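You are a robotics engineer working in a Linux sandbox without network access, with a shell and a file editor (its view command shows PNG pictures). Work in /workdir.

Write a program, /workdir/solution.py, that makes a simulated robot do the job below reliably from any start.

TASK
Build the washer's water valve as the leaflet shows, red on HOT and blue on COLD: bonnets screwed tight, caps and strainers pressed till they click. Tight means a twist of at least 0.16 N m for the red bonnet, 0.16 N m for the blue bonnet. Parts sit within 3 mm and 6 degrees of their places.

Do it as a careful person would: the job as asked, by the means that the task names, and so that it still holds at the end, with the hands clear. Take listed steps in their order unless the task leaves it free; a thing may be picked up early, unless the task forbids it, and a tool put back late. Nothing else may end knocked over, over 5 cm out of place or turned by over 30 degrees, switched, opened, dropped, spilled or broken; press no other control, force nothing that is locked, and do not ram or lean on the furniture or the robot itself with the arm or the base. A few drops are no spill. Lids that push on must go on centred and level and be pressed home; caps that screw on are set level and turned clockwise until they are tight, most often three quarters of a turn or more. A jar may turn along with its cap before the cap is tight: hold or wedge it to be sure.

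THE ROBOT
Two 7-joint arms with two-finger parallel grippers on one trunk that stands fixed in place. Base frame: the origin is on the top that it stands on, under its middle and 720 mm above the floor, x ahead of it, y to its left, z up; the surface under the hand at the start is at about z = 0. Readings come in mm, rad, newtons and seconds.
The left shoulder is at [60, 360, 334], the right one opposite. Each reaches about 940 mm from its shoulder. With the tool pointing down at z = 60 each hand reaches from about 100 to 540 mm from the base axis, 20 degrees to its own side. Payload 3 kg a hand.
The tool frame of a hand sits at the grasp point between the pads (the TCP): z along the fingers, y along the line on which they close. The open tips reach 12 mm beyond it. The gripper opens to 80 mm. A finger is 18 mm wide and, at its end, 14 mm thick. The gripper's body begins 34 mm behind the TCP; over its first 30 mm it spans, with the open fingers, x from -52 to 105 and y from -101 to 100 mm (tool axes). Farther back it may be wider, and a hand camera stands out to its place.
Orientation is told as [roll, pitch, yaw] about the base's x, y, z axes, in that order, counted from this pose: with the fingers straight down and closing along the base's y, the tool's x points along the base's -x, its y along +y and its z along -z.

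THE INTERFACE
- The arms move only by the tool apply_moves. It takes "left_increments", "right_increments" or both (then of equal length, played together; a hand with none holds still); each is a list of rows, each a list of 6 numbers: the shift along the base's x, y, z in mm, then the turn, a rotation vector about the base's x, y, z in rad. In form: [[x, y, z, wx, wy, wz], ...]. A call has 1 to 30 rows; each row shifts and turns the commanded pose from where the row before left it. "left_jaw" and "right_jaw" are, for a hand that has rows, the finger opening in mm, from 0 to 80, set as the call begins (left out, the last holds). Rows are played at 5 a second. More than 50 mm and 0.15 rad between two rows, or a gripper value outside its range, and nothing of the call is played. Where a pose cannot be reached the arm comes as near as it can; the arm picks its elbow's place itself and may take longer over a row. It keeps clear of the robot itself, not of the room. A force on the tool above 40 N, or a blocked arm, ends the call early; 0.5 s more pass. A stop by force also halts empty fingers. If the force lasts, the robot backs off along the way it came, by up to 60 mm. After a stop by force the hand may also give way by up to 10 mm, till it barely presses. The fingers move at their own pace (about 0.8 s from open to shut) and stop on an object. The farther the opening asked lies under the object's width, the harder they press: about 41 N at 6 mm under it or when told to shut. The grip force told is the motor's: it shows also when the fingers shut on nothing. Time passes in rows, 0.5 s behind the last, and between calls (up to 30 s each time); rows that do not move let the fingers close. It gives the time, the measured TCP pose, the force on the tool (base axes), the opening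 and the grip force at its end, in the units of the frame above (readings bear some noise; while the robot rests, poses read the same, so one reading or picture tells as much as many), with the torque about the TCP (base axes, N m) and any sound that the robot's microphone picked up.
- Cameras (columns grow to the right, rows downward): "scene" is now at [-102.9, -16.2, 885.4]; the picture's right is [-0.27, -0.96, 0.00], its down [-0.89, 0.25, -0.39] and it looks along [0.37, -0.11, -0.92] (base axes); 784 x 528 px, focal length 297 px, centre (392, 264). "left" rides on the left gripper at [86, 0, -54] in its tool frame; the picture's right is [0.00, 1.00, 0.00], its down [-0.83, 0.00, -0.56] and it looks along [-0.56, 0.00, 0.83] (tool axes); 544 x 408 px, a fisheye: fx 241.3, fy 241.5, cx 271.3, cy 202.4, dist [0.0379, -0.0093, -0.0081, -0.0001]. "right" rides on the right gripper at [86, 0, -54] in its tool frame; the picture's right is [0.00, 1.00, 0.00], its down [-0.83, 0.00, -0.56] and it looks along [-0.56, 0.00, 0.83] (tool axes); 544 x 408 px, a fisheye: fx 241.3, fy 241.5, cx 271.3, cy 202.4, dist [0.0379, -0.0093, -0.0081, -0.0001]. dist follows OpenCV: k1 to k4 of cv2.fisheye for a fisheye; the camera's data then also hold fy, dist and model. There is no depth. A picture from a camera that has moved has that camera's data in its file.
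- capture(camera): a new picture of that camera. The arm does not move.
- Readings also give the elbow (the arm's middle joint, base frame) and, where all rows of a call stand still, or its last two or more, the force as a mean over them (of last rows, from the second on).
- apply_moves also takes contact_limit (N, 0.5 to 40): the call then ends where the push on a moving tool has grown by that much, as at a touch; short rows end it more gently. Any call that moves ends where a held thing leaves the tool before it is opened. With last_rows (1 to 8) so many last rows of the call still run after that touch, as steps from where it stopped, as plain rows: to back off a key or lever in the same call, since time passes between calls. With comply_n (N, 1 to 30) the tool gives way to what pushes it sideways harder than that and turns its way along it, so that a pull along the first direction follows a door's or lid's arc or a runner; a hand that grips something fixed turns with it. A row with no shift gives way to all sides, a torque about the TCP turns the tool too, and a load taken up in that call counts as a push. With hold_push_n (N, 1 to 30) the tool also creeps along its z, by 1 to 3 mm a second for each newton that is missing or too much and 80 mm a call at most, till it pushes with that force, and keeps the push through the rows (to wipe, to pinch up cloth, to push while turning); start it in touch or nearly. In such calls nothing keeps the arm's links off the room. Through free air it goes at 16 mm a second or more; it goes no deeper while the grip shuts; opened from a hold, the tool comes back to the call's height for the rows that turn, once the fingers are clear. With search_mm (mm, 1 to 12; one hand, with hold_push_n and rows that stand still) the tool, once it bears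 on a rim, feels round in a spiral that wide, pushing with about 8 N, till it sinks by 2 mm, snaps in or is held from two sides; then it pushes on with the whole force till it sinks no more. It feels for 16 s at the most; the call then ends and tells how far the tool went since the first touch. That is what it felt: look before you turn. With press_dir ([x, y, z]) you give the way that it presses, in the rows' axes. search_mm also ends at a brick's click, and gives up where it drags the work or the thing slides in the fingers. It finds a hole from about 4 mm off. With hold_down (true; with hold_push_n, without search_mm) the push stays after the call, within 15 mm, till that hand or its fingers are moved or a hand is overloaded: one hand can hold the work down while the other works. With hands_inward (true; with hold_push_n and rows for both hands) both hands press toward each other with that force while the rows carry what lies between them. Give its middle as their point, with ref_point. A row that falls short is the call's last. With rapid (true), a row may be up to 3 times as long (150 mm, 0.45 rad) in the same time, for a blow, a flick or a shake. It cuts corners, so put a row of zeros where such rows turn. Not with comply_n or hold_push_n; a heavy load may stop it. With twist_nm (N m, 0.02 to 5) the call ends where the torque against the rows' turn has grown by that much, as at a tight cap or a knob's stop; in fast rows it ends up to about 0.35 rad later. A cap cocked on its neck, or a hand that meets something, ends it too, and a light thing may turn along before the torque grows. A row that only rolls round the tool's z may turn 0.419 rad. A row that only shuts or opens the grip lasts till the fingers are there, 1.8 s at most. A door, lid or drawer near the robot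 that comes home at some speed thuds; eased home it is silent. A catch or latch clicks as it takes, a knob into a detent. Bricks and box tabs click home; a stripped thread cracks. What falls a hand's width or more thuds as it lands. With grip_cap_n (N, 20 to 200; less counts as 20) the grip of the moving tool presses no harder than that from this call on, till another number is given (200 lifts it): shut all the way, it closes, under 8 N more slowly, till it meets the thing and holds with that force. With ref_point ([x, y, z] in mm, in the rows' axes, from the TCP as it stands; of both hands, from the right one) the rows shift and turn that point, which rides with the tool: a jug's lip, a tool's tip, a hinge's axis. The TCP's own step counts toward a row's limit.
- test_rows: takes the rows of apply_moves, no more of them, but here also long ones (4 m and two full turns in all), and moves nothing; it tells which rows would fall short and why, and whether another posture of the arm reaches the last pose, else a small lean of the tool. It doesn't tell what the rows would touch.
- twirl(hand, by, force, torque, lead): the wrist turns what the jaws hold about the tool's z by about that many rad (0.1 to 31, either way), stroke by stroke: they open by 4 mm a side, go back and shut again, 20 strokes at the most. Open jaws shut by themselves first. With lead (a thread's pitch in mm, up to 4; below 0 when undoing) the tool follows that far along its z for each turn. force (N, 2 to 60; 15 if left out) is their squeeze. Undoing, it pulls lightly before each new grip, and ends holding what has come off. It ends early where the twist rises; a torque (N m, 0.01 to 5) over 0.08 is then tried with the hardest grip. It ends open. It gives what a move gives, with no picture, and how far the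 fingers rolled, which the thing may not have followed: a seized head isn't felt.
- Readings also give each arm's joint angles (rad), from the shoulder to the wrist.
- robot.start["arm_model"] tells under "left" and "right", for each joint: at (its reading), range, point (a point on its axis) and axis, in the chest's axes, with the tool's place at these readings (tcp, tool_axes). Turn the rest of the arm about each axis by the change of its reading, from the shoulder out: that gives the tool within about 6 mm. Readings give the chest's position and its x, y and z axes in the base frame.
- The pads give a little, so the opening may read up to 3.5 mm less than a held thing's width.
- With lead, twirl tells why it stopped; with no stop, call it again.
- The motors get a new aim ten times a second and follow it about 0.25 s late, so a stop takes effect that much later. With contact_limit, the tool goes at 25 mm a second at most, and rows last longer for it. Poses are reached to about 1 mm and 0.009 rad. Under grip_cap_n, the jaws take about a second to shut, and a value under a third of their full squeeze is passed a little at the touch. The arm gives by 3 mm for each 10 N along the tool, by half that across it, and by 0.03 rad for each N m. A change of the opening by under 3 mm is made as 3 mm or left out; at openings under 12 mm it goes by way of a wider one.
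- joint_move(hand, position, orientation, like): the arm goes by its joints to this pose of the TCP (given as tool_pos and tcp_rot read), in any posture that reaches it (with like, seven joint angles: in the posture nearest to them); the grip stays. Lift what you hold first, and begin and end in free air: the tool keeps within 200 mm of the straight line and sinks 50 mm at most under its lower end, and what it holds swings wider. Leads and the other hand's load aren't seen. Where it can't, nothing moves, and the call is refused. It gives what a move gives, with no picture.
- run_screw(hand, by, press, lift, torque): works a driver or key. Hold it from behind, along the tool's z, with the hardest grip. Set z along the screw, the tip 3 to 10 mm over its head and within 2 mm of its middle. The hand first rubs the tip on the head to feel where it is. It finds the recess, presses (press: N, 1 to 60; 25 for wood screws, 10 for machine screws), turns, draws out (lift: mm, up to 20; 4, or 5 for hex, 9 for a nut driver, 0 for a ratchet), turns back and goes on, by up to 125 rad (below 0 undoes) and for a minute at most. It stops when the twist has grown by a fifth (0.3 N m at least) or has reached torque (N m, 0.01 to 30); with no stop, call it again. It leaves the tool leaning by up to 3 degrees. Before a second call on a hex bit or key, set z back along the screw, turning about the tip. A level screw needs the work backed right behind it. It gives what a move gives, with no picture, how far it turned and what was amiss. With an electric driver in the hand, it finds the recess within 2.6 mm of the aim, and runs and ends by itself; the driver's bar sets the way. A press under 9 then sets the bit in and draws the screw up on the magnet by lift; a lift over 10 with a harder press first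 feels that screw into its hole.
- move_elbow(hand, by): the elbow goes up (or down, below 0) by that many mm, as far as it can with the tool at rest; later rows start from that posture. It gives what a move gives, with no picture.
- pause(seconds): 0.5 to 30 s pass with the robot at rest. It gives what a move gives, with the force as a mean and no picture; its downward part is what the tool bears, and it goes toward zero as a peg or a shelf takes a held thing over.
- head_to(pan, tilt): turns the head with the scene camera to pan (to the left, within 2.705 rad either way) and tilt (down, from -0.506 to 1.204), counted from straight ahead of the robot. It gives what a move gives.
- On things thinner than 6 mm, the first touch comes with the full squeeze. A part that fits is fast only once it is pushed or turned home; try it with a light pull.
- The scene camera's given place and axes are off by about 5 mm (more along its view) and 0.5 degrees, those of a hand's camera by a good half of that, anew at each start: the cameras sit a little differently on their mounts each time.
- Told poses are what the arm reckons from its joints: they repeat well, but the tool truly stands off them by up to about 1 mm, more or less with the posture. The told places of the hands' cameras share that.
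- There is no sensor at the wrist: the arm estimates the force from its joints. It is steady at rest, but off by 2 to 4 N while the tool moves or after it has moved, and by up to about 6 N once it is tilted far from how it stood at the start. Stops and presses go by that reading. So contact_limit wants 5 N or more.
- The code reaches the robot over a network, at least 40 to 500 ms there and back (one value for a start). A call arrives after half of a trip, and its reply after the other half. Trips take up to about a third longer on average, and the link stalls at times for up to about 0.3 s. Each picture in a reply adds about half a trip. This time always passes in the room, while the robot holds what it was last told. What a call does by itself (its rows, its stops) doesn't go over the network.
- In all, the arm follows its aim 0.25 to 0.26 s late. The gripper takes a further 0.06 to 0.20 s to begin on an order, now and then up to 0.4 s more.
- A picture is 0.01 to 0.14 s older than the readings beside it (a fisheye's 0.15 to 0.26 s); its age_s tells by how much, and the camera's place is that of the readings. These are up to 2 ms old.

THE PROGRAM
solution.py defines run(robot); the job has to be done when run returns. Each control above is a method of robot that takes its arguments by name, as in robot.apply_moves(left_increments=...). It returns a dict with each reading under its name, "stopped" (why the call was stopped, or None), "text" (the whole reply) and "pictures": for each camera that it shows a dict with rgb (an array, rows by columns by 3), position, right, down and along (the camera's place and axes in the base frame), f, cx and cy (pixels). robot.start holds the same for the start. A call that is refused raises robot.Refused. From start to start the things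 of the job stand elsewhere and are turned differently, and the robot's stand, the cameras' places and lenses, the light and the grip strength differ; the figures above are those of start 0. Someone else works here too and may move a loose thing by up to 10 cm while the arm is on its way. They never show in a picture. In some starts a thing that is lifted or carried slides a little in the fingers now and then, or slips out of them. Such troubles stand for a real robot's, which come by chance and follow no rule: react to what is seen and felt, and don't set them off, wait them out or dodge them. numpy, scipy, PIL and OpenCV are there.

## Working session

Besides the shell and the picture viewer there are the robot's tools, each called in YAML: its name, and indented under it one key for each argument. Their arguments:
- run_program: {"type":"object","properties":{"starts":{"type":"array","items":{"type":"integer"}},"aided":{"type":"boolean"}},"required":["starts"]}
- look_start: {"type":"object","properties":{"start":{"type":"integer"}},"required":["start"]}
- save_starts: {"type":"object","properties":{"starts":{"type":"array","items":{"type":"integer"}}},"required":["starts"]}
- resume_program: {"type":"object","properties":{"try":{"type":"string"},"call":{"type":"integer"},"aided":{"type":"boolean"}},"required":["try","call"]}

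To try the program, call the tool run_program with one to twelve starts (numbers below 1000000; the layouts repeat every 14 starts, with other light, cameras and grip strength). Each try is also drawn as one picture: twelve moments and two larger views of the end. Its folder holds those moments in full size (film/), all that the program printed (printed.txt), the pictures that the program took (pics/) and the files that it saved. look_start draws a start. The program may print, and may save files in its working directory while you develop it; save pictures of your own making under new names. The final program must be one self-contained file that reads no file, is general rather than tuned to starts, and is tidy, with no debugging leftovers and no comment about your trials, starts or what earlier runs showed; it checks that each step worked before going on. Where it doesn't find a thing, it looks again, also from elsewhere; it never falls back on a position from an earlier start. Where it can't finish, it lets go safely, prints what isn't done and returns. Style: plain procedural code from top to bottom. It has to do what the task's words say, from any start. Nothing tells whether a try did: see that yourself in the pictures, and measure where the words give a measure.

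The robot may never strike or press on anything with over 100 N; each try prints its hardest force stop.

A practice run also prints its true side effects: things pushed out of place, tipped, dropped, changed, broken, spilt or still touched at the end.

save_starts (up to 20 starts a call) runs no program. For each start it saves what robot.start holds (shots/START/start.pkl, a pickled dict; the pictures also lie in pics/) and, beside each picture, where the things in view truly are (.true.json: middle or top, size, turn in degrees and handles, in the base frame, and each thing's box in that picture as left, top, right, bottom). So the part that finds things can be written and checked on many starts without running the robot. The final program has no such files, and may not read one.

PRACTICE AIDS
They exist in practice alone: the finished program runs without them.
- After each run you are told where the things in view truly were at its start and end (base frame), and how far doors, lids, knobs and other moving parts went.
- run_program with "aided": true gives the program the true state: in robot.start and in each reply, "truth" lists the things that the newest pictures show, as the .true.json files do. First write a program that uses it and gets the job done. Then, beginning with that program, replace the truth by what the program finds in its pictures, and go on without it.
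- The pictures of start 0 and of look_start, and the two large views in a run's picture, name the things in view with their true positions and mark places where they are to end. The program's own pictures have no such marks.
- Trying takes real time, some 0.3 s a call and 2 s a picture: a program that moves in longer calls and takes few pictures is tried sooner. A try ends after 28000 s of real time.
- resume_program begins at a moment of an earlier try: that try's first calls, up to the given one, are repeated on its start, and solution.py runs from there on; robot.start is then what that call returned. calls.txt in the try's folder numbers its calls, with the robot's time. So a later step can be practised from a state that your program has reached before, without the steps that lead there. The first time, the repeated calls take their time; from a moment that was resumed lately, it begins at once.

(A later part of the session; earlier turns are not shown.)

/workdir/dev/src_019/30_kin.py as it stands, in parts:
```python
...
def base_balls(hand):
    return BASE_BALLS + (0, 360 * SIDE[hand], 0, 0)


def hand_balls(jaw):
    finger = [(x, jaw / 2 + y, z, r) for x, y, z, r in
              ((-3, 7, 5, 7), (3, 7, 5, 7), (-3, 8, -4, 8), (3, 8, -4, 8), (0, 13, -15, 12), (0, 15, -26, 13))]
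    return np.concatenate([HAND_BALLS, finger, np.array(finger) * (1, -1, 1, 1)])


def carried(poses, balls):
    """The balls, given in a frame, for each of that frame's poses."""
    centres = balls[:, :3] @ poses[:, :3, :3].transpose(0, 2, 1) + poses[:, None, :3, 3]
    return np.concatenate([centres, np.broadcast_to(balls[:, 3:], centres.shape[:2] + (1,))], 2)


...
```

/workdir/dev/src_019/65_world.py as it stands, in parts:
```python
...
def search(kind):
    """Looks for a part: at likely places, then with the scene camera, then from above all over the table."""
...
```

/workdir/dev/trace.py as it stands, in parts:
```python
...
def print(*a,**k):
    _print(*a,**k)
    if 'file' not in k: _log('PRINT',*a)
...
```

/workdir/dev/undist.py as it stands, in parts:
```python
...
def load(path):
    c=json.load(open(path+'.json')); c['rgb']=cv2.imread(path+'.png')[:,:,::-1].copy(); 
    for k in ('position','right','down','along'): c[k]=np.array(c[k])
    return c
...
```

```bash
cd /workdir; python dev/guard.py 2>&1 | tail -50; cat > dev/t42.py <<'EOF'
exec(open('dev/guard.py').read().split("if __name__")[0])
rows=[]
for s in D:
    if s['c'][1]==0 or s['miss']>2: continue
    hb=hand_balls(s['jaw']); B=carried(s['T'][None],hb)[0]
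    bh='left' if s['c'][1]>0 else 'right'
    O=base_balls(bh); g=cdist(B[:,:3],O[:,:3])-B[:,3:]-O[:,3]; i,j=np.unravel_index(g.argmin(),g.shape)
    part='palm' if i<30 else 'body' if i<46 else 'box' if i<54 else 'cam' if i<59 else 'finger'
    a=np.arctan2(s['d'][1],s['d'][0])*-np.sign(s['c'][1])
    rows.append((s['h']==bh,part,round(B[i,2]),round(a,2),round(g.min(),1),j,s['jaw'],round(np.linalg.norm(B[i,:2]-s['c'])-B[i,3]),s['reason'][-20:]))
for r in sorted(rows):
    if r[4]<25: print(r)
EOF
python dev/t42.py | awk 'NR%2==0' | head -120
```

```text
('joint 4, 7 at its end (1 is at the shoulder)', True) 3
('joint 4, 7 at its end (1 is at the shoulder)', False) 3
('joint 4, 6 at its end (1 is at the shoulder)', True) 2
('the arm is stretched', True) 1
('joint 1, 2 at its end (1 is at the shoulder)', False) 1
('joint 2, 4, 7 at its end (1 is at the shoulder)', False) 1
('joint 7 at its end (1 is at the shoulder)', True) 1
('other', 'L0', 'body', "robot's body") 1 [42. 42. 42. 42. 42.]
('other', 'L0', 'box', "robot's body") 12 [30. 34. 36. 38. 40.]
('other', 'L0', 'cam', "robot's body") 13 [18. 25. 30. 34. 38.]
('other', 'L0', 'finger', "robot's body") 6 [24. 30. 33. 37. 43.]
('other', 'L0', 'palm', "robot's body") 44 [10. 28. 31. 37. 45.]
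('other', 'L1', 'arm5', 'he other arm') 1 [0. 0. 0. 0. 0.]
('other', 'L1', 'arm6', 'he other arm') 2 [ 9. 10. 12. 13. 14.]
('other', 'L1', 'arm6', "robot's body") 1 [24. 24. 24. 24. 24.]
('other', 'L1', 'body', "robot's body") 1 [42. 42. 42. 42. 42.]
('other', 'L1', 'box', "robot's body") 3 [24. 28. 35. 35. 35.]
('other', 'L1', 'cam', 'he other arm') 2 [-0.  2.  4.  7.  8.]
('other', 'L1', 'cam', "robot's body") 2 [35. 39. 45. 51. 55.]
('other', 'L1', 'palm', 'he other arm') 1 [11. 11. 11. 11. 11.]
('other', 'L1', 'palm', "robot's body") 2 [16. 18. 22. 25. 28.]
('other', 'L2', 'arm5', 'he other arm') 15 [-17.  -1.   5.   8.  18.]
('other', 'L2', 'arm5', "robot's body") 5 [-10.  -9.   3.  11.  30.]
('other', 'L2', 'arm6', 'he other arm') 33 [-4.  7. 12. 17. 22.]
('other', 'L2', 'arm6', "robot's body") 9 [13. 20. 27. 31. 39.]
('other', 'L2', 'arm7', 'he other arm') 3 [ 9.  9. 10. 11. 11.]
('other', 'L2', 'cam', 'he other arm') 1 [25. 25. 25. 25. 25.]
('other', 'L2', 'cam', "robot's body") 1 [8. 8. 8. 8. 8.]
('own', 'L0', 'cam', "robot's body") 5 [29. 30. 31. 31. 32.]
('own', 'L0', 'palm', "robot's body") 10 [23. 26. 28. 29. 35.]
('own', 'L1', 'arm5', "robot's body") 9 [-43. -39. -29.   1.  10.]
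('own', 'L1', 'arm6', "robot's body") 8 [-38. -19.  -3.   0.   9.]
('own', 'L1', 'cam', "robot's body") 3 [26. 29. 32. 35. 37.]
('own', 'L1', 'palm', "robot's body") 1 [14. 14. 14. 14. 14.]
('own', 'L2', 'arm5', "robot's body") 15 [-95. -21.  16.  45.  83.]
('own', 'L2', 'arm6', "robot's body") 20 [-25.  15.  28.  32.  35.]
('own', 'L2', 'cam', "robot's body") 1 [18. 18. 18. 18. 18.]
('post', 'bracket', 'body', "robot's body") 18 [-38. -36. -29. -19.  12.]
('post', 'bracket', 'box', "robot's body") 6 [-28. -24. -22. -19. -18.]
('post', 'bracket', 'cam', "robot's body") 9 [-30. -27. -20. -15.  34.]
('post', 'bracket', 'finger', "robot's body") 4 [-15. -14. -13.  -7.   2.]
('post', 'bracket', 'palm', "robot's body") 12 [-24. -20. -15.  -7.  28.]
('post', 'foot', 'finger', "robot's body") 1 [5. 5. 5. 5. 5.]
('post', 'foot', 'palm', "robot's body") 1 [-13. -13. -13. -13. -13.]
('post', 'pole', 'arm3', "robot's body") 1 [31. 31. 31. 31. 31.]
('post', 'pole', 'arm5', 'he other arm') 3 [-58. -44. -23.  -3.  11.]
('post', 'pole', 'arm5', "robot's body") 24 [-67. -49. -35.   0.  29.]
('post', 'pole', 'arm6', "robot's body") 1 [2. 2. 2. 2. 2.]
('post', 'pole', 'cam', "robot's body") 4 [-11.  -6.  -2.  -0.   1.]
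('post', 'pole', 'palm', "robot's body") 2 [5. 5. 6. 6. 6.]
(False, 'body', 80, np.float64(1.2), np.float64(8.7), np.int64(1), 80, 106, "eet the robot's body")
(False, 'body', 99, np.float64(0.38), np.float64(7.7), np.int64(2), 34, 103, "eet the robot's body")
(False, 'body', 106, np.float64(1.27), np.float64(7.8), np.int64(2), 80, 104, "eet the robot's body")
(False, 'body', 111, np.float64(-0.07), np.float64(6.4), np.int64(2), 34, 102, "eet the robot's body")
(False, 'body', 114, np.float64(1.23), np.float64(0.7), np.int64(2), 34, 97, "eet the robot's body")
(False, 'body', 136, np.float64(0.85), np.float64(10.9), np.int64(2), 34, 105, "eet the robot's body")
(False, 'body', 141, np.float64(0.9), np.float64(9.6), np.int64(2), 34, 102, "eet the robot's body")
(False, 'body', 224, np.float64(0.67), np.float64(-1.8), np.int64(5), 34, 68, 'd meet the other arm')
(False, 'box', 70, np.float64(0.27), np.float64(9.8), np.int64(1), 34, 108, 'd meet the other arm')
(False, 'box', 70, np.float64(1.1), np.float64(4.7), np.int64(1), 80, 103, "eet the robot's body")
(False, 'box', 70, np.float64(1.53), np.float64(3.7), np.int64(1), 80, 102, "eet the robot's body")
(False, 'box', 80, np.float64(0.49), np.float64(6.0), np.int64(1), 80, 104, "eet the robot's body")
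(False, 'box', 82, np.float64(0.37), np.float64(9.5), np.int64(1), 34, 107, 'd meet the other arm')
(False, 'box', 89, np.float64(0.77), np.float64(11.1), np.int64(1), 80, 108, 'd meet the other arm')
(False, 'box', 92, np.float64(1.29), np.float64(7.5), np.int64(1), 34, 103, "eet the robot's body")
(False, 'box', 96, np.float64(1.21), np.float64(10.1), np.int64(1), 34, 105, "eet the robot's body")
(False, 'box', 112, np.float64(1.24), np.float64(5.5), np.int64(2), 34, 102, "eet the robot's body")
(False, 'box', 122, np.float64(0.72), np.float64(9.1), np.int64(2), 80, 105, "eet the robot's body")
(False, 'box', 139, np.float64(1.68), np.float64(19.5), np.int64(2), 34, 113, 'd meet the other arm')
(False, 'box', 152, np.float64(1.03), np.float64(14.2), np.int64(2), 34, 103, "eet the robot's body")
(False, 'box', 152, np.float64(1.2), np.float64(15.2), np.int64(2), 80, 104, "eet the robot's body")
(False, 'box', 162, np.float64(0.94), np.float64(0.3), np.int64(2), 80, 84, "eet the robot's body")
(False, 'cam', 57, np.float64(0.89), np.float64(3.5), np.int64(1), 34, 101, "eet the robot's body")
(False, 'cam', 77, np.float64(0.47), np.float64(24.6), np.int64(1), 80, 122, 'd meet the other arm')
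(False, 'cam', 83, np.float64(0.82), np.float64(-3.2), np.int64(1), 80, 94, "eet the robot's body")
(False, 'cam', 83, np.float64(1.28), np.float64(1.2), np.int64(1), 80, 98, "eet the robot's body")
(False, 'cam', 95, np.float64(0.3), np.float64(2.4), np.int64(1), 80, 98, 'd meet the other arm')
(False, 'cam', 99, np.float64(0.37), np.float64(10.0), np.int64(2), 80, 105, 'd meet the other arm')
(False, 'cam', 104, np.float64(1.2), np.float64(0.6), np.int64(2), 34, 96, "eet the robot's body")
(False, 'cam', 125, np.float64(0.06), np.float64(10.1), np.int64(2), 80, 105, 'd meet the other arm')
(False, 'cam', 125, np.float64(0.69), np.float64(3.5), np.int64(2), 34, 99, "eet the robot's body")
(False, 'cam', 130, np.float64(0.5), np.float64(3.3), np.int64(2), 80, 98, "eet the robot's body")
(False, 'cam', 139, np.float64(1.79), np.float64(3.9), np.int64(2), 34, 97, "eet the robot's body")
(False, 'cam', 160, np.float64(0.24), np.float64(12.3), np.int64(2), 80, 99, "eet the robot's body")
(False, 'cam', 205, np.float64(1.33), np.float64(-10.3), np.int64(5), 34, 58, 'd meet the other arm')
(False, 'cam', 205, np.float64(1.75), np.float64(14.7), np.int64(5), 34, 84, 'd meet the other arm')
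(False, 'cam', 252, np.float64(0.25), np.float64(4.1), np.int64(6), 80, 72, "eet the robot's body")
(False, 'finger', 58, np.float64(0.11), np.float64(11.1), np.int64(1), 80, 108, "eet the robot's body")
(False, 'finger', 136, np.float64(1.21), np.float64(9.6), np.int64(2), 80, 103, "eet the robot's body")
(False, 'finger', 138, np.float64(0.32), np.float64(20.1), np.int64(2), 80, 113, 'd meet the other arm')
(False, 'palm', 62, np.float64(0.25), np.float64(6.0), np.int64(1), 34, 104, "eet the robot's body")
(False, 'palm', 62, np.float64(0.8), np.float64(6.5), np.int64(1), 34, 104, "eet the robot's body")
(False, 'palm', 62, np.float64(1.45), np.float64(6.0), np.int64(1), 80, 104, "eet the robot's body")
(False, 'palm', 63, np.float64(0.38), np.float64(4.2), np.int64(1), 34, 102, "eet the robot's body")
(False, 'palm', 74, np.float64(-0.08), np.float64(4.2), np.int64(1), 34, 102, "eet the robot's body")
(False, 'palm', 74, np.float64(0.11), np.float64(3.6), np.int64(1), 34, 102, "eet the robot's body")
(False, 'palm', 74, np.float64(0.74), np.float64(6.1), np.int64(1), 80, 104, "eet the robot's body")
(False, 'palm', 74, np.float64(1.09), np.float64(10.7), np.int64(1), 80, 109, "eet the robot's body")
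(False, 'palm', 74, np.float64(1.31), np.float64(4.8), np.int64(1), 34, 103, "eet the robot's body")
(False, 'palm', 74, np.float64(1.6), np.float64(4.0), np.int64(1), 34, 102, "eet the robot's body")
(False, 'palm', 75, np.float64(0.72), np.float64(4.2), np.int64(1), 80, 102, "eet the robot's body")
(False, 'palm', 75, np.float64(1.3), np.float64(5.5), np.int64(1), 34, 103, "eet the robot's body")
(False, 'palm', 75, np.float64(1.44), np.float64(5.1), np.int64(1), 80, 103, "eet the robot's body")
(False, 'palm', 104, np.float64(0.18), np.float64(18.4), np.int64(2), 34, 114, 'd meet the other arm')
(False, 'palm', 104, np.float64(0.93), np.float64(9.6), np.int64(2), 80, 105, "eet the robot's body")
(False, 'palm', 104, np.float64(1.26), np.float64(7.6), np.int64(2), 34, 103, "eet the robot's body")
(False, 'palm', 105, np.float64(0.51), np.float64(7.2), np.int64(2), 34, 103, "eet the robot's body")
(False, 'palm', 140, np.float64(0.41), np.float64(11.8), np.int64(2), 34, 104, "eet the robot's body")
(False, 'palm', 140, np.float64(1.34), np.float64(13.7), np.int64(2), 80, 106, "eet the robot's body")
(False, 'palm', 144, np.float64(0.09), np.float64(13.0), np.int64(2), 80, 105, "eet the robot's body")
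(False, 'palm', 144, np.float64(0.24), np.float64(11.6), np.int64(2), 34, 103, "eet the robot's body")
(False, 'palm', 144, np.float64(1.06), np.float64(10.8), np.int64(2), 34, 102, "eet the robot's body")
(False, 'palm', 144, np.float64(1.16), np.float64(11.2), np.int64(2), 34, 103, "eet the robot's body")
(False, 'palm', 180, np.float64(0.37), np.float64(21.9), np.int64(2), 80, 99, 'd meet the other arm')
(False, 'palm', 184, np.float64(0.75), np.float64(12.7), np.int64(2), 34, 85, 'd meet the other arm')
(False, 'palm', 185, np.float64(-0.09), np.float64(10.1), np.int64(2), 34, 80, 'd meet the other arm')
(True, 'body', 91, np.float64(0.62), np.float64(1.9), np.int64(1), 80, 98, "eet the robot's body")
(True, 'body', 99, np.float64(0.93), np.float64(8.3), np.int64(2), 80, 104, "eet the robot's body")
(True, 'body', 111, np.float64(0.03), np.float64(5.6), np.int64(2), 80, 102, "eet the robot's body")
(True, 'body', 114, np.float64(0.26), np.float64(3.3), np.int64(2), 80, 99, "eet the robot's body")
(True, 'body', 141, np.float64(-0.25), np.float64(5.5), np.int64(2), 80, 98, "eet the robot's body")
(True, 'cam', 57, np.float64(-0.02), np.float64(1.2), np.int64(1), 80, 98, "eet the robot's body")
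(True, 'cam', 83, np.float64(-0.3), np.float64(-2.7), np.int64(1), 80, 95, "eet the robot's body")
(True, 'cam', 83, np.float64(0.66), np.float64(1.6), np.int64(1), 34, 99, "eet the robot's body")
(True, 'cam', 95, np.float64(0.89), np.float64(6.0), np.int64(1), 34, 101, "eet the robot's body")
(True, 'cam', 95, np.float64(1.15), np.float64(1.9), np.int64(1), 34, 97, "eet the robot's body")
(True, 'cam', 116, np.float64(-0.08), np.float64(-1.9), np.int64(2), 80, 94, "eet the robot's body")
(True, 'cam', 130, np.float64(-0.34), np.float64(-1.7), np.int64(2), 34, 93, "eet the robot's body")
(True, 'cam', 130, np.float64(0.02), np.float64(19.2), np.int64(2), 80, 114, "eet the robot's body")
(True, 'cam', 142, np.float64(0.87), np.float64(5.2), np.int64(2), 34, 97, "eet the robot's body")
(True, 'cam', 160, np.float64(0.3), np.float64(8.7), np.int64(2), 80, 95, "eet the robot's body")
(True, 'cam', 212, np.float64(0.28), np.float64(8.7), np.int64(5), 34, 78, "eet the robot's body")
(True, 'finger', 98, np.float64(0.37), np.float64(12.1), np.int64(2), 34, 107, "eet the robot's body")
(True, 'finger', 138, np.float64(0.63), np.float64(12.5), np.int64(2), 80, 105, "eet the robot's body")
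(True, 'palm', 62, np.float64(-0.35), np.float64(1.3), np.int64(1), 80, 99, "eet the robot's body")
(True, 'palm', 62, np.float64(-0.15), np.float64(4.3), np.int64(1), 80, 102, "eet the robot's body")
(True, 'palm', 62, np.float64(0.72), np.float64(4.9), np.int64(1), 80, 103, "eet the robot's body")
(True, 'palm', 62, np.float64(0.91), np.float64(6.1), np.int64(1), 34, 104, "eet the robot's body")
(True, 'palm', 62, np.float64(1.17), np.float64(4.2), np.int64(1), 34, 102, "eet the robot's body")
(True, 'palm', 70, np.float64(-0.09), np.float64(-2.6), np.int64(1), 34, 95, "eet the robot's body")
(True, 'palm', 74, np.float64(0.26), np.float64(3.2), np.int64(1), 34, 101, "eet the robot's body")
(True, 'palm', 85, np.float64(-0.41), np.float64(22.2), np.int64(1), 80, 119, "eet the robot's body")
(True, 'palm', 100, np.float64(-0.26), np.float64(5.4), np.int64(2), 34, 101, "eet the robot's body")
(True, 'palm', 100, np.float64(0.8), np.float64(9.3), np.int64(2), 34, 105, "eet the robot's body")
(True, 'palm', 165, np.float64(0.99), np.float64(18.2), np.int64(2), 80, 103, "eet the robot's body")
```

```bash
cd /workdir; head -c 1500 runs/019_start708/calls.txt; echo; grep -n -i "stop" runs/019_start709/calls.txt | head -20 | cut -c1-300; ls runs/019_start708/pics | grep png | tr '\n' ' '
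```

```text
1 6.1 s apply_moves
2 7.0 s apply_moves
3 9.9 s joint_move
4 14.4 s joint_move
5 15.5 s joint_move
6 17.2 s joint_move
7 19.3 s joint_move
8 20.6 s pause
9 20.8 s capture
10 28.9 s joint_move
11 31.1 s joint_move
12 32.3 s pause
13 32.5 s capture
14 36.2 s joint_move
15 39.5 s joint_move
16 40.7 s pause
17 40.9 s capture
18 44.3 s joint_move
19 46.1 s joint_move
20 48.7 s joint_move
21 51.2 s joint_move
22 52.4 s joint_move
23 53.5 s joint_move
24 55.0 s joint_move
25 56.8 s joint_move
26 58.0 s pause
27 58.3 s capture
28 61.1 s joint_move
29 62.4 s pause
30 62.6 s capture
31 69.7 s joint_move
32 70.9 s pause
33 71.2 s capture
34 74.5 s joint_move
35 75.8 s pause
36 76.0 s capture
37 107.8 s joint_move
38 109.0 s pause
39 109.3 s capture
40 116.6 s apply_moves
41 117.7 s apply_moves
42 120.3 s apply_moves
43 122.0 s apply_moves
44 123.8 s apply_moves
45 125.7 s apply_moves
46 127.4 s apply_moves
47 128.7 s pause
48 128.9 s capture
49 138.0 s joint_move
50 139.2 s pause
51 139.4 s capture
52 143.9 s joint_move
53 145.2 s pause
54 145.4 s capture
55 150.6 s apply_moves
56 151.9 s apply_moves
57 154.4 s apply_moves
58 156.2 s apply_moves
59 158.1 s apply_moves
60 159.6 s joint_move
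61 160.8 s joint_move
62 162.0 s pause
63 162.3 s capture
64 163.7 s apply_moves
65 165.9 s apply_moves
66 167.5 s apply_moves
67 168.8 s apply_moves
68 170.6 s apply_moves
69 171.6 s joint_move
70 172.8 s pause
71 173.1 s capture
72 175.4 s joint_move
73 176.6 s pause
74 176.8 s capture
75 182.6 s ap
000_left.png 000_right.png 000_scene.png 012_scene.png 017_right.png 022_right.png 035_left.png 039_left.png 043_left.png 047_left.png 051_left.png 062_left.png 066_left.png 069_left.png 080_left.png 090_left.png 093_left.png 104_left.png 113_left.png 121_right.png 132_right.png 140_right.png 149_left.png 159_left.png 172_left.png 181_left.png 186_left.png 190_left.png 199_left.png 207_left.png 210_left.png 221_left.png 228_left.png 233_left.png 243_left.png 255_left.png 263_left.png 272_left.png 275_left.png 283_left.png 292_left.png 298_right.png 311_right.png 318_right.png 327_left.png 336_left.png 345_left.png 348_left.png 351_left.png 360_left.png 369_left.png 374_left.png 377_left.png 389_left.png 398_left.png 402_left.png 412_left.png 426_right.png 434_left.png 443_left.png 453_left.png 461_left.png 468_left.png 472_left.png 481_left.png 496_right.png 506_right.png 511_right.png 516_right.png 525_right.png 530_right.png 536_right.png 545_right.png 550_right.png 555_right.png 564_right.png 570_right.png 575_right.png 584_right.png 589_right.png 594_right.png 607_right.png 
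```

View /workdir/runs/019_start708/film.png

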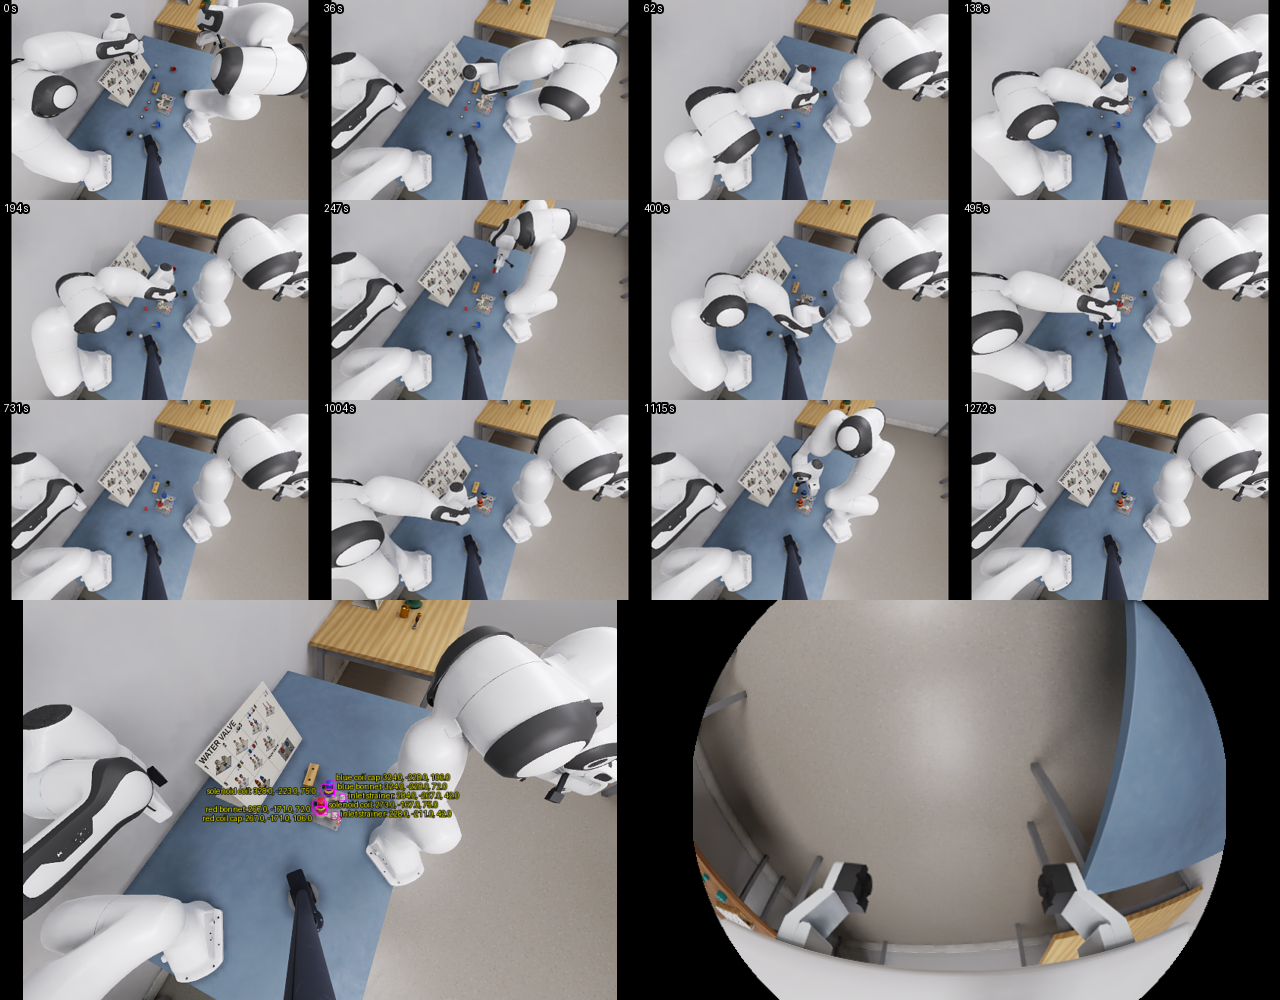

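```bash
cd /workdir; cat dev/mont.py; python - <<'EOF'
import cv2,numpy as np,json
d='runs/019_start708/pics/'
ims=[]
for n in '496 506 511 516 525 530 536 545 550 555 564 570 575 584 589 594'.split():
    im=cv2.imread(d+n+'_right.png')[120:400,132:412]; im=cv2.resize(im,(380,380),interpolation=cv2.INTER_CUBIC)
    cv2.putText(im,n,(5,20),0,0.7,(0,255,255),2); ims.append(im)
    print(n,np.round(json.load(open(d+n+'_right.json'))['position']))
cv2.imwrite('a.png',np.vstack([np.hstack(ims[i:i+4]) for i in range(0,16,4)]))
EOF
```

```text
import cv2,numpy as np,glob,sys
def mont(ims,cols,out,labels=None):
    h=max(i.shape[0] for i in ims); w=max(i.shape[1] for i in ims)
    W=np.zeros((h*((len(ims)+cols-1)//cols),w*cols,3),np.uint8)
    for k,i in enumerate(ims):
        i=np.ascontiguousarray(i if i.ndim==3 else np.dstack([i]*3))
        if labels: cv2.putText(i,str(labels[k]),(3,14),0,.5,(0,255,255),1)
        W[k//cols*h:k//cols*h+i.shape[0],k%cols*w:k%cols*w+i.shape[1]]=i
    cv2.imwrite(out,W)
if __name__=='__main__':
    s=float(sys.argv[1]); f=sys.argv[3:]
    mont([cv2.resize(cv2.imread(i),None,fx=s,fy=s,interpolation=cv2.INTER_AREA if s<1 else cv2.INTER_CUBIC) for i in f],int(sys.argv[2]),'a.png',[i.split('/')[-1][:-4] for i in f])
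496 [ 623. -216.  160.]
506 [ 625. -217.  160.]
511 [ 326. -193.  158.]
516 [ 712. -366.  159.]
525 [ 708. -366.  159.]
530 [ 326. -193.  158.]
536 [ 664. -379.  158.]
545 [ 663. -378.  158.]
550 [ 326. -193.  158.]
555 [ 585. -339.  159.]
564 [ 588. -339.  159.]
570 [ 326. -193.  158.]
575 [ 618. -368.  159.]
584 [ 617. -370.  158.]
589 [ 327. -193.  158.]
594 [ 732. -251.  158.]
```

View /workdir/a.png

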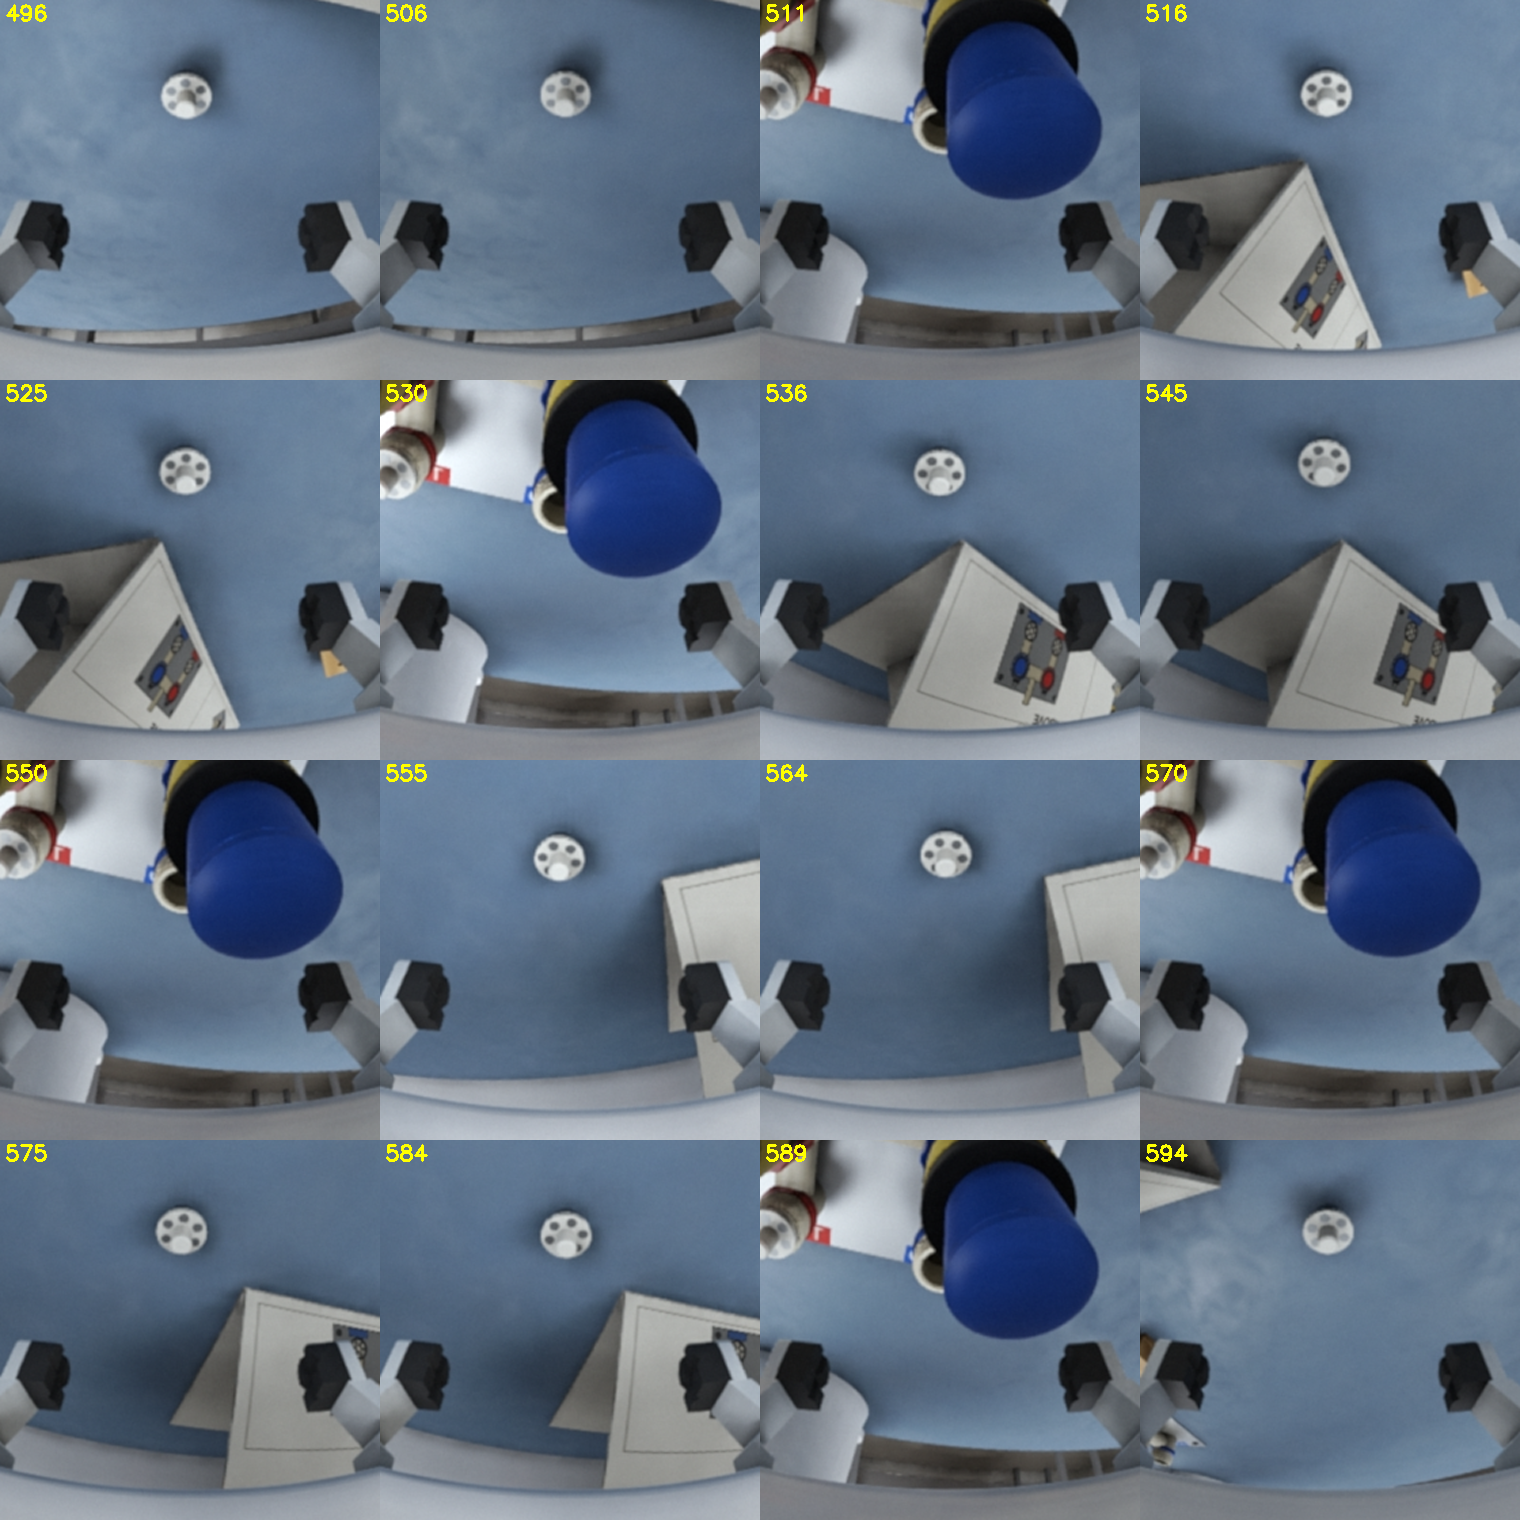

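```bash
cd /workdir; python - <<'EOF'
import glob,re,collections,numpy as np
W=collections.defaultdict(list)
for f in sorted(glob.glob('runs/01[678]*/log.txt')):
    kind=None
    for l in open(f):
        m=re.search(r'\]   pick (.*?) (left|right) .* lean (\S+) tilt (\S+)',l)
        if m: kind=(m[1].split()[-1],m[4][:3])
        m=re.search(r'picked w (\S+)',l)
        if m: W[kind].append(float(m[1]))
for k,v in sorted(W.items()): print(k,len(v),np.sort(v)[[0,1,2]] if len(v)>2 else v,np.percentile(v,[25,50,75,100]))
EOF
awk '{print}' runs/019_start708/calls.txt | sed -n 455,490p
```

```text
('bonnet', '0.0') 51 [14.2 14.8 14.9] [15.  15.3 15.4 15.7]
('bonnet', '1.8') 68 [14.3 14.4 14.4] [14.6 14.8 15.  42.4]
('cap', '0.0') 62 [24.3 24.4 24.5] [24.8 25.  25.2 25.5]
('cap', '1.5') 12 [24.8 25.  25. ] [25.    25.15  25.225 25.6  ]
('cap', '3.1') 2 [25.4, 25.0] [25.1 25.2 25.3 25.4]
('coil', '0.0') 56 [34.4 34.5 34.5] [34.8 35.6 35.6 35.8]
('coil', '1.5') 4 [34.8 34.9 34.9] [34.875 34.9   34.925 35.   ]
('diaphragm', '0.0') 71 [5.9 6.2 6.2] [6.5 6.6 6.8 7. ]
('diaphragm', '2.2') 9 [23.4 23.4 23.4] [23.4 23.8 23.8 23.9]
('plunger', '0.0') 46 [8.3 8.3 8.4] [8.4 8.5 8.6 8.8]
('plunger', '1.5') 10 [8.1 8.3 8.4] [ 8.4   8.45  8.6  18.2 ]
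('strainer', '0.0') 57 [8.6 8.6 8.6] [8.8 8.9 9.  9.2]
('strainer', '1.2') 3 [8.8 9.  9. ] [8.9 9.  9.  9. ]
455 1069.9 s capture
456 1073.4 s joint_move
457 1075.9 s joint_move
458 1077.4 s joint_move
459 1078.6 s pause
460 1078.9 s capture
461 1081.2 s joint_move
462 1083.8 s joint_move
463 1086.4 s joint_move
464 1087.6 s pause
465 1087.8 s capture
466 1091.4 s apply_moves
467 1092.5 s apply_moves
468 1095.1 s apply_moves
469 1096.7 s apply_moves
470 1098.2 s apply_moves
471 1100.1 s apply_moves
472 1102.1 s apply_moves
473 1103.3 s pause
474 1103.5 s capture
475 1107.7 s joint_move
476 1110.1 s joint_move
477 1111.7 s joint_move
478 1112.9 s pause
479 1113.1 s capture
480 1115.5 s joint_move
481 1118.0 s joint_move
482 1120.5 s joint_move
483 1121.8 s pause
484 1122.0 s capture
485 1125.5 s apply_moves
486 1126.6 s apply_moves
487 1129.1 s apply_moves
488 1130.7 s apply_moves
489 1132.2 s apply_moves
490 1134.2 s apply_moves
```

```bash
cd /workdir; cat > solution.py <<'EOF'
import numpy as np
def show(r,h='left'): print({k:v for k,v in r.items() if k.startswith(h) and 'joint' not in k and 'elbow' not in k}, r.get('stopped'))
def run(robot):
    show(robot.start)
    show(robot.apply_moves(left_increments=[[0]*6]*3,left_jaw=40))
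    show(robot.apply_moves(left_increments=[[0,0,-1,0,0,0]]*14,contact_limit=6))
    show(robot.apply_moves(left_increments=[[0,0,10,0,0,0]]*4))
EOF
```

```text
(no output)
```

resume_program:
  try: "019_start708"
  call: 43

```text
start 708: the program ran to its end; ended at 128 s after 3 calls; force stops 0; side effects: none; picture: runs/020_start708/film.png
truly, at the start (base frame, mm): black diaphragm middle [243.0, -9.0, 9.0], turned 79.0 degrees; steel plunger middle [420.0, -183.0, 32.0], turned -37.0 degrees; solenoid coil middle [153.0, 106.0, 17.0], turned -163.0 degrees; black diaphragm middle [337.0, -101.0, 9.0], turned 15.0 degrees; steel plunger middle [465.0, -216.0, 32.0], turned -37.0 degrees; solenoid coil middle [293.0, -401.0, 17.0], turned 91.0 degrees; red bonnet middle [585.0, -424.0, 16.0], turned -2.0 degrees; red coil cap middle [290.0, -61.0, 13.0], turned 66.0 degrees; inlet strainer middle [107.0, 43.0, 14.0], turned 60.0 degrees; blue bonnet middle [140.0, -82.0, 16.0], turned 71.0 degrees; blue coil cap middle [558.0, -227.0, 13.0], turned -96.0 degrees; inlet strainer middle [668.0, -292.0, 14.0], turned 3.0 degrees; leaflet middle [577.0, -17.0, 133.0], turned -47.0 degrees; plunger holder middle [442.0, -199.0, 11.0], turned -37.0 degrees
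truly, at the end (base frame, mm): black diaphragm middle [243.0, -9.0, 9.0], turned 79.0 degrees; steel plunger middle [420.0, -183.0, 32.0], turned -37.0 degrees; solenoid coil middle [153.0, 106.0, 17.0], turned -163.0 degrees; black diaphragm middle [414.0, -79.0, 9.0], turned 13.0 degrees; steel plunger middle [465.0, -216.0, 32.0], turned -37.0 degrees; solenoid coil middle [293.0, -401.0, 17.0], turned 91.0 degrees; red bonnet middle [585.0, -424.0, 16.0], turned -2.0 degrees; red coil cap middle [290.0, -61.0, 13.0], turned 66.0 degrees; inlet strainer middle [107.0, 43.0, 14.0], turned 60.0 degrees; blue bonnet middle [140.0, -82.0, 16.0], turned 71.0 degrees; blue coil cap middle [558.0, -227.0, 13.0], turned -96.0 degrees; inlet strainer middle [668.0, -292.0, 14.0], turned 3.0 degrees; plunger holder middle [442.0, -199.0, 11.0], turned -37.0 degrees; leaflet middle [577.0, -17.0, 133.0], turned -47.0 degrees
{'left_tool_pos': [336.0, -101.1, 20.7], 'left_tcp_rot': [-0.002, -0.002, -2.096], 'left_ft_force': [1.4, 0.0, 3.0], 'left_mean force': [1.37, -0.08, 2.95], 'left_torque': [0.07, 0.06, 0.02], 'left_grip_width': 0.0, 'left_finger_force': 21.9} None
{'left_tool_pos': [336.0, -101.0, 20.7], 'left_tcp_rot': [-0.002, -0.002, -2.096], 'left_ft_force': [1.3, -0.2, 3.0], 'left_mean force': [1.38, -0.08, 2.94], 'left_torque': [0.08, 0.05, 0.02], 'left_grip_width': 40.0, 'left_finger_force': 0.0} None
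{'left_tool_pos': [336.3, -101.5, 12.9], 'left_tcp_rot': [-0.002, -0.002, -2.096], 'left_ft_force': [1.0, 0.8, 4.2], 'left_torque': [0.02, 0.09, 0.09], 'left_grip_width': 40.0, 'left_finger_force': 0.0} stopped in row 11 (left hand): the force on the tool changed by as much as was asked; the commanded pose now lies on the row's line, as far along as the tool got
{'left_tool_pos': [336.0, -101.0, 53.0], 'left_tcp_rot': [-0.002, -0.002, -2.096], 'left_ft_force': [1.7, 0.0, -0.6], 'left_torque': [0.0, 0.2, 0.02], 'left_grip_width': 40.0, 'left_finger_force': 0.1} None
```

```bash
cd /workdir; cat > solution.py <<'EOF'
import numpy as np
def show(r,h='right'): print({k:v for k,v in r.items() if k.startswith(h) and 'joint' not in k and 'elbow' not in k}, r.get('stopped'))
def run(robot):
    show(robot.start)
    show(robot.pause(seconds=1))
    robot.capture(camera='right')
    show(robot.apply_moves(right_increments=[[0]*6]*3,right_jaw=50))
    show(robot.apply_moves(right_increments=[[0,0,-1,0,0,0]]*22,contact_limit=6))
    show(robot.apply_moves(right_increments=[[0,0,10,0,0,0]]*4))
EOF
```

```text
(no output)
```

resume_program:
  try: "019_start708"
  call: 469

```text
start 708: the program ran to its end; ended at 1032 s after 5 calls; force stops 1, the hardest at 40 N; side effects: none; picture: runs/021_start708/film.png
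truly, at the start (base frame, mm): black diaphragm middle [243.0, -9.0, 9.0], turned 79.0 degrees; steel plunger middle [420.0, -183.0, 32.0], turned -37.0 degrees; solenoid coil middle [153.0, 106.0, 17.0], turned -163.0 degrees; black diaphragm middle [337.0, -101.0, 9.0], turned 15.0 degrees; steel plunger middle [465.0, -216.0, 32.0], turned -37.0 degrees; solenoid coil middle [293.0, -401.0, 17.0], turned 91.0 degrees; red bonnet middle [585.0, -424.0, 16.0], turned -2.0 degrees; red coil cap middle [290.0, -61.0, 13.0], turned 66.0 degrees; inlet strainer middle [107.0, 43.0, 14.0], turned 60.0 degrees; blue bonnet middle [140.0, -82.0, 16.0], turned 71.0 degrees; blue coil cap middle [558.0, -227.0, 13.0], turned -96.0 degrees; inlet strainer middle [668.0, -292.0, 14.0], turned 3.0 degrees; leaflet middle [577.0, -17.0, 133.0], turned -47.0 degrees; plunger holder middle [442.0, -199.0, 11.0], turned -37.0 degrees
truly, at the end (base frame, mm): black diaphragm middle [324.0, -227.0, 52.0], turned 82.0 degrees; steel plunger middle [332.0, -322.0, 5.0], turned -149.0 degrees; solenoid coil middle [330.0, -222.0, 67.0], turned -44.0 degrees; black diaphragm middle [267.0, -171.0, 52.0], turned 14.0 degrees; steel plunger middle [268.0, -172.0, 87.0], turned -30.0 degrees; solenoid coil middle [272.0, -166.0, 75.0], turned -41.0 degrees; red bonnet middle [267.0, -171.0, 72.0], turned -60.0 degrees; red coil cap middle [267.0, -171.0, 106.0], turned 51.0 degrees; inlet strainer middle [228.0, -211.0, 42.0], turned 98.0 degrees; blue bonnet middle [152.0, -57.0, 30.0], turned 11.0 degrees; blue coil cap middle [323.0, -229.0, 97.0], turned -111.0 degrees; inlet strainer middle [669.0, -291.0, 14.0], turned -3.0 degrees; plunger holder middle [442.0, -199.0, 11.0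], turned -37.0 degrees; leaflet middle [577.0, -17.0, 133.0], turned -47.0 degrees
{'right_tool_pos': [666.7, -291.8, 30.2], 'right_tcp_rot': [0.0, 0.0, 2.091], 'right_ft_force': [0.0, 0.3, 1.9], 'right_mean force': [0.0, 0.1, 1.12], 'right_torque': [-0.04, -0.02, -0.03], 'right_grip_width': 9.0, 'right_finger_force': 27.9} None
{'right_tool_pos': [666.7, -291.8, 30.2], 'right_tcp_rot': [0.0, 0.0, 2.091], 'right_ft_force': [-0.1, 0.2, 2.0], 'right_mean force': [-0.1, 0.25, 1.91], 'right_torque': [-0.04, -0.02, -0.01], 'right_grip_width': 9.0, 'right_finger_force': 27.6} None
{'right_tool_pos': [666.3, -291.6, 28.3], 'right_tcp_rot': [0.0, 0.0, 2.091], 'right_ft_force': [-0.2, 1.3, -0.9], 'right_mean force': [-0.13, 1.07, -0.35], 'right_torque': [-0.18, 0.03, -0.04], 'right_grip_width': 50.5, 'right_finger_force': 0.1} None
{'right_tool_pos': [667.0, -291.3, 13.5], 'right_tcp_rot': [0.0, 0.0, 2.091], 'right_ft_force': [-0.6, 0.3, 0.4], 'right_torque': [-0.03, 0.07, 0.03], 'right_grip_width': 50.4, 'right_finger_force': 0.0} stopped in row 18 (right hand): the force on the tool changed by as much as was asked; the commanded pose now lies on the row's line, as far along as the tool got
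{'right_tool_pos': [665.7, -292.2, 53.5], 'right_tcp_rot': [0.0, 0.002, 2.091], 'right_ft_force': [0.6, 0.0, -1.5], 'right_torque': [0.01, 0.2, 0.02], 'right_grip_width': 50.5, 'right_finger_force': 0.0} None
```

```bash
cd /workdir; python - <<'EOF'
import glob,re,collections,numpy as np
W=collections.defaultdict(list)
for f in sorted(glob.glob('runs/01[3678]*/log.txt')):
    L=open(f).read().split('\n')
    for a,l in zip(L,L[1:]):
        if 'fit_part' in a:
            m=re.search(r'fit (.*?) moved \[(.*?)\]',l)
            if m: W[m[1].split()[-1]].append(float(m[2].split()[2]))
for k,v in sorted(W.items()): print(k,len(v),np.sort(v)[:3],np.percentile(v,[25,50,75]),np.sort(v)[-10:])
EOF
grep -h "lower" runs/01[68]*/log.txt | awk '{print $NF}' | tr -d ']' | sort -n | uniq -c | awk '{printf "%s:%s ",$2,$1}'; echo; grep -n -B3 -A3 "force" runs/019_start709/calls.txt | head -20; cat runs/019_start709/printed.txt
```

```text
bonnet 62 [-1.6 -1.5 -1.5] [-0.875 -0.5   -0.2  ] [-0.   0.  -0.   0.1  0.1  0.3  0.4  1.1  5.1 10.3]
cap 36 [-1.3 -0.8 -0.8] [-0.4 -0.1  0.2] [0.2 0.2 0.2 0.2 0.2 0.3 0.4 0.4 0.5 0.7]
coil 37 [-1.1 -1.1 -1. ] [-0.7 -0.4  0. ] [-0.  -0.  -0.   0.1  0.1  0.3  0.3  0.3  0.4  0.5]
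diaphragm 51 [-1.7 -1.6 -1.6] [-1.1 -0.8 -0.4] [-0.4 -0.3 -0.3 -0.3 -0.3 -0.2 -0.2 -0.2 -0.1  2.9]
plunger 44 [-1.4 -1.2 -1.2] [-0.8 -0.3  0. ] [0.  0.1 0.1 0.3 0.3 0.3 0.5 0.5 1.1 2.7]
strainer 29 [-0.8 -0.5 -0.4] [-0.2  0.1  0.6] [0.4 0.5 0.6 0.8 0.9 1.1 1.1 2.  2.5 3.5]
-4.6:1 -4.5:1 -4.4:1 -4.1:1 -3.8:1 -3.3:2 -3.1:1 -2.8:1 -2.6:2 -2.4:2 -2.3:2 -2.2:1 -2.1:2 -1.8:1 -1.6:1 -1.5:1 -1.4:2 -1.2:2 -1.1:1 -0.9:3 -0.8:1 -0.7:4 -0.6:3 -0.5:1 -0.4:6 -0.3:2 -0.2:4 -0.1:6 :47 0.1:7 0.2:10 0.3:14 0.4:12 0.5:14 0.6:13 0.7:15 0.8:22 0.9:13 1.1:18 1.2:9 1.3:14 1.4:13 1.5:14 1.6:12 1.7:9 1.8:7 1.9:6 2.1:6 2.2:2 2.3:1 2.4:3 2.5:1 3.1:1 3.6:2 3.7:1 3.8:1 5.6:1 6.1:1 6.2:1 6.4:3 6.7:1 6.8:1 6.9:5 7.1:6 7.2:9 7.3:5 7.4:5 7.5:5 7.6:3 7.7:1 7.9:1 8.1:1 8.2:2 8.4:1 8.7:1 9.2:1 9.3:2 11.3:1 24.6:1 27.3:1 28.8:1 42.5:1 42.9:1 43.4:1 
the fingers do not feel the blue bonnet where it was seen; trying again
The valve is built.
```

```bash
cd /workdir; ls runs/019_start709/pics | grep png | tr '\n' ' '; awk '{printf "%s:%s ", $1, substr($4,1,1)}' runs/019_start709/calls.txt | cut -c1-1800; python - <<'EOF'
import cv2,numpy as np,json,glob
d='runs/019_start709/pics/'
fs=sorted(glob.glob(d+'*.png'))[10:34]
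ims=[]
for f in fs:
    im=cv2.imread(f); im=cv2.resize(im[20:400,82:462],(256,256),interpolation=cv2.INTER_AREA)
    cv2.putText(im,f.split('/')[-1][:-4],(5,20),0,0.6,(0,255,255),2); ims.append(im)
cv2.imwrite('a.png',np.vstack([np.hstack(ims[i:i+6]) for i in range(0,24,6)]))
EOF
```

```text
000_left.png 000_right.png 000_scene.png 012_scene.png 017_left.png 021_left.png 026_left.png 036_right.png 040_right.png 044_right.png 047_right.png 057_left.png 073_left.png 082_left.png 094_right.png 110_right.png 119_right.png 124_right.png 136_right.png 144_right.png 149_right.png 158_right.png 176_left.png 186_left.png 193_left.png 202_right.png 212_right.png 216_right.png 219_right.png 230_right.png 237_right.png 240_right.png 250_right.png 263_right.png 272_right.png 281_right.png 285_right.png 293_right.png 302_right.png 305_right.png 314_right.png 322_right.png 325_right.png 328_right.png 331_right.png 342_right.png 350_right.png 353_right.png 363_right.png 373_right.png 377_right.png 387_right.png 398_right.png 406_right.png 420_right.png 429_right.png 437_right.png 440_right.png 449_right.png 464_left.png 474_left.png 1:a 2:a 3:j 4:j 5:j 6:j 7:j 8:p 9:c 10:j 11:j 12:p 13:c 14:j 15:p 16:c 17:j 18:j 19:p 20:c 21:j 22:j 23:j 24:j 25:j 26:p 27:c 28:j 29:p 30:c 31:j 32:p 33:c 34:j 35:p 36:c 37:j 38:j 39:j 40:j 41:j 42:p 43:c 44:a 45:a 46:a 47:a 48:a 49:j 50:j 51:j 52:j 53:p 54:c 55:a 56:a 57:a 58:a 59:a 60:j 61:p 62:c 63:j 64:j 65:j 66:j 67:j 68:j 69:j 70:p 71:c 72:a 73:a 74:a 75:a 76:a 77:j 78:j 79:j 80:j 81:j 82:p 83:c 84:a 85:a 86:a 87:a 88:a 89:j 90:p 91:c 92:j 93:j 94:p 95:c 96:a 97:a 98:a 99:a 100:a 101:j 102:j 103:j 104:j 105:p 106:c 107:a 108:a 109:a 110:a 111:a 112:p 113:c 114:j 115:j 116:p 117:c 118:a 119:a 120:a 121:a 122:a 123:j 124:p 125:c 126:a 127:a 128:t 129:t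 130:a 131:a 132:a 133:j 134:j 135:j 136:j 137:j 138:j 139:p 140:c 141:a 142:a 143:a 144:a 145:a 146:j 147:j 148:p 149:c 150:a 151:a 152:a 153:a 154:a 155:p 156:c 157:j 158:j 159:j 160:j 161:j 162:j 163:p 164:c 165:a 166:a 167:a 168:a 169:a 170:a 171:a 172:p 173:c 174:j 175:j 176:p 177:c 178:j 179:p 180:c 181:a 182:a 183:a 184:a 185:a 186:j 187:j 188:j 189:p 190:c 191:a 192:a 193:a 194:a 195:a 196:p 197:c 198:j 199:p 200:c 201:a 202:a 203:a 204:a 205:a 206:j 207:j 208:p 209:c 210:a 211:a 212:t 213:t 214:a 215:a 216:a 217:j 218:j 219:p 220:c 221:a 222:a 223:a 224:a 225:a 226:j 227:j 228:p 229:c 230:a 231:a 232:a 233:a 234:a 235:j 236:p 237:c 238:j 239:j 240:p 241:c 242:a 243:a 244:a 245:a 246:a 247:j 248:p 249:c 250:a 251:a 252:a 253:a 254:a 255:j 256:p 257:c 258:j 259:p 260:c 261:a 262:a 263:a 264:a 265:a 266:j 267:j 268:p 269:c 270:a 271:a 272:a 273:a 274:a 275:p 276:c 277:j 278:p 279:c 280:j 281:p 282:c 283:j 284:p 285:c 286:a 287:a 288:a 289:a 290:a 291:j 292:j 293:j 294:p 295:c 296:a 297:a 298:a 299:a 300:a 301:j 302:p 303:c 304:j 305:p 306:c 307:a 308:a 309:a 310:a 311:a 312:j 313:j 314:p 315:c 316:a 317:a 318:a 
```

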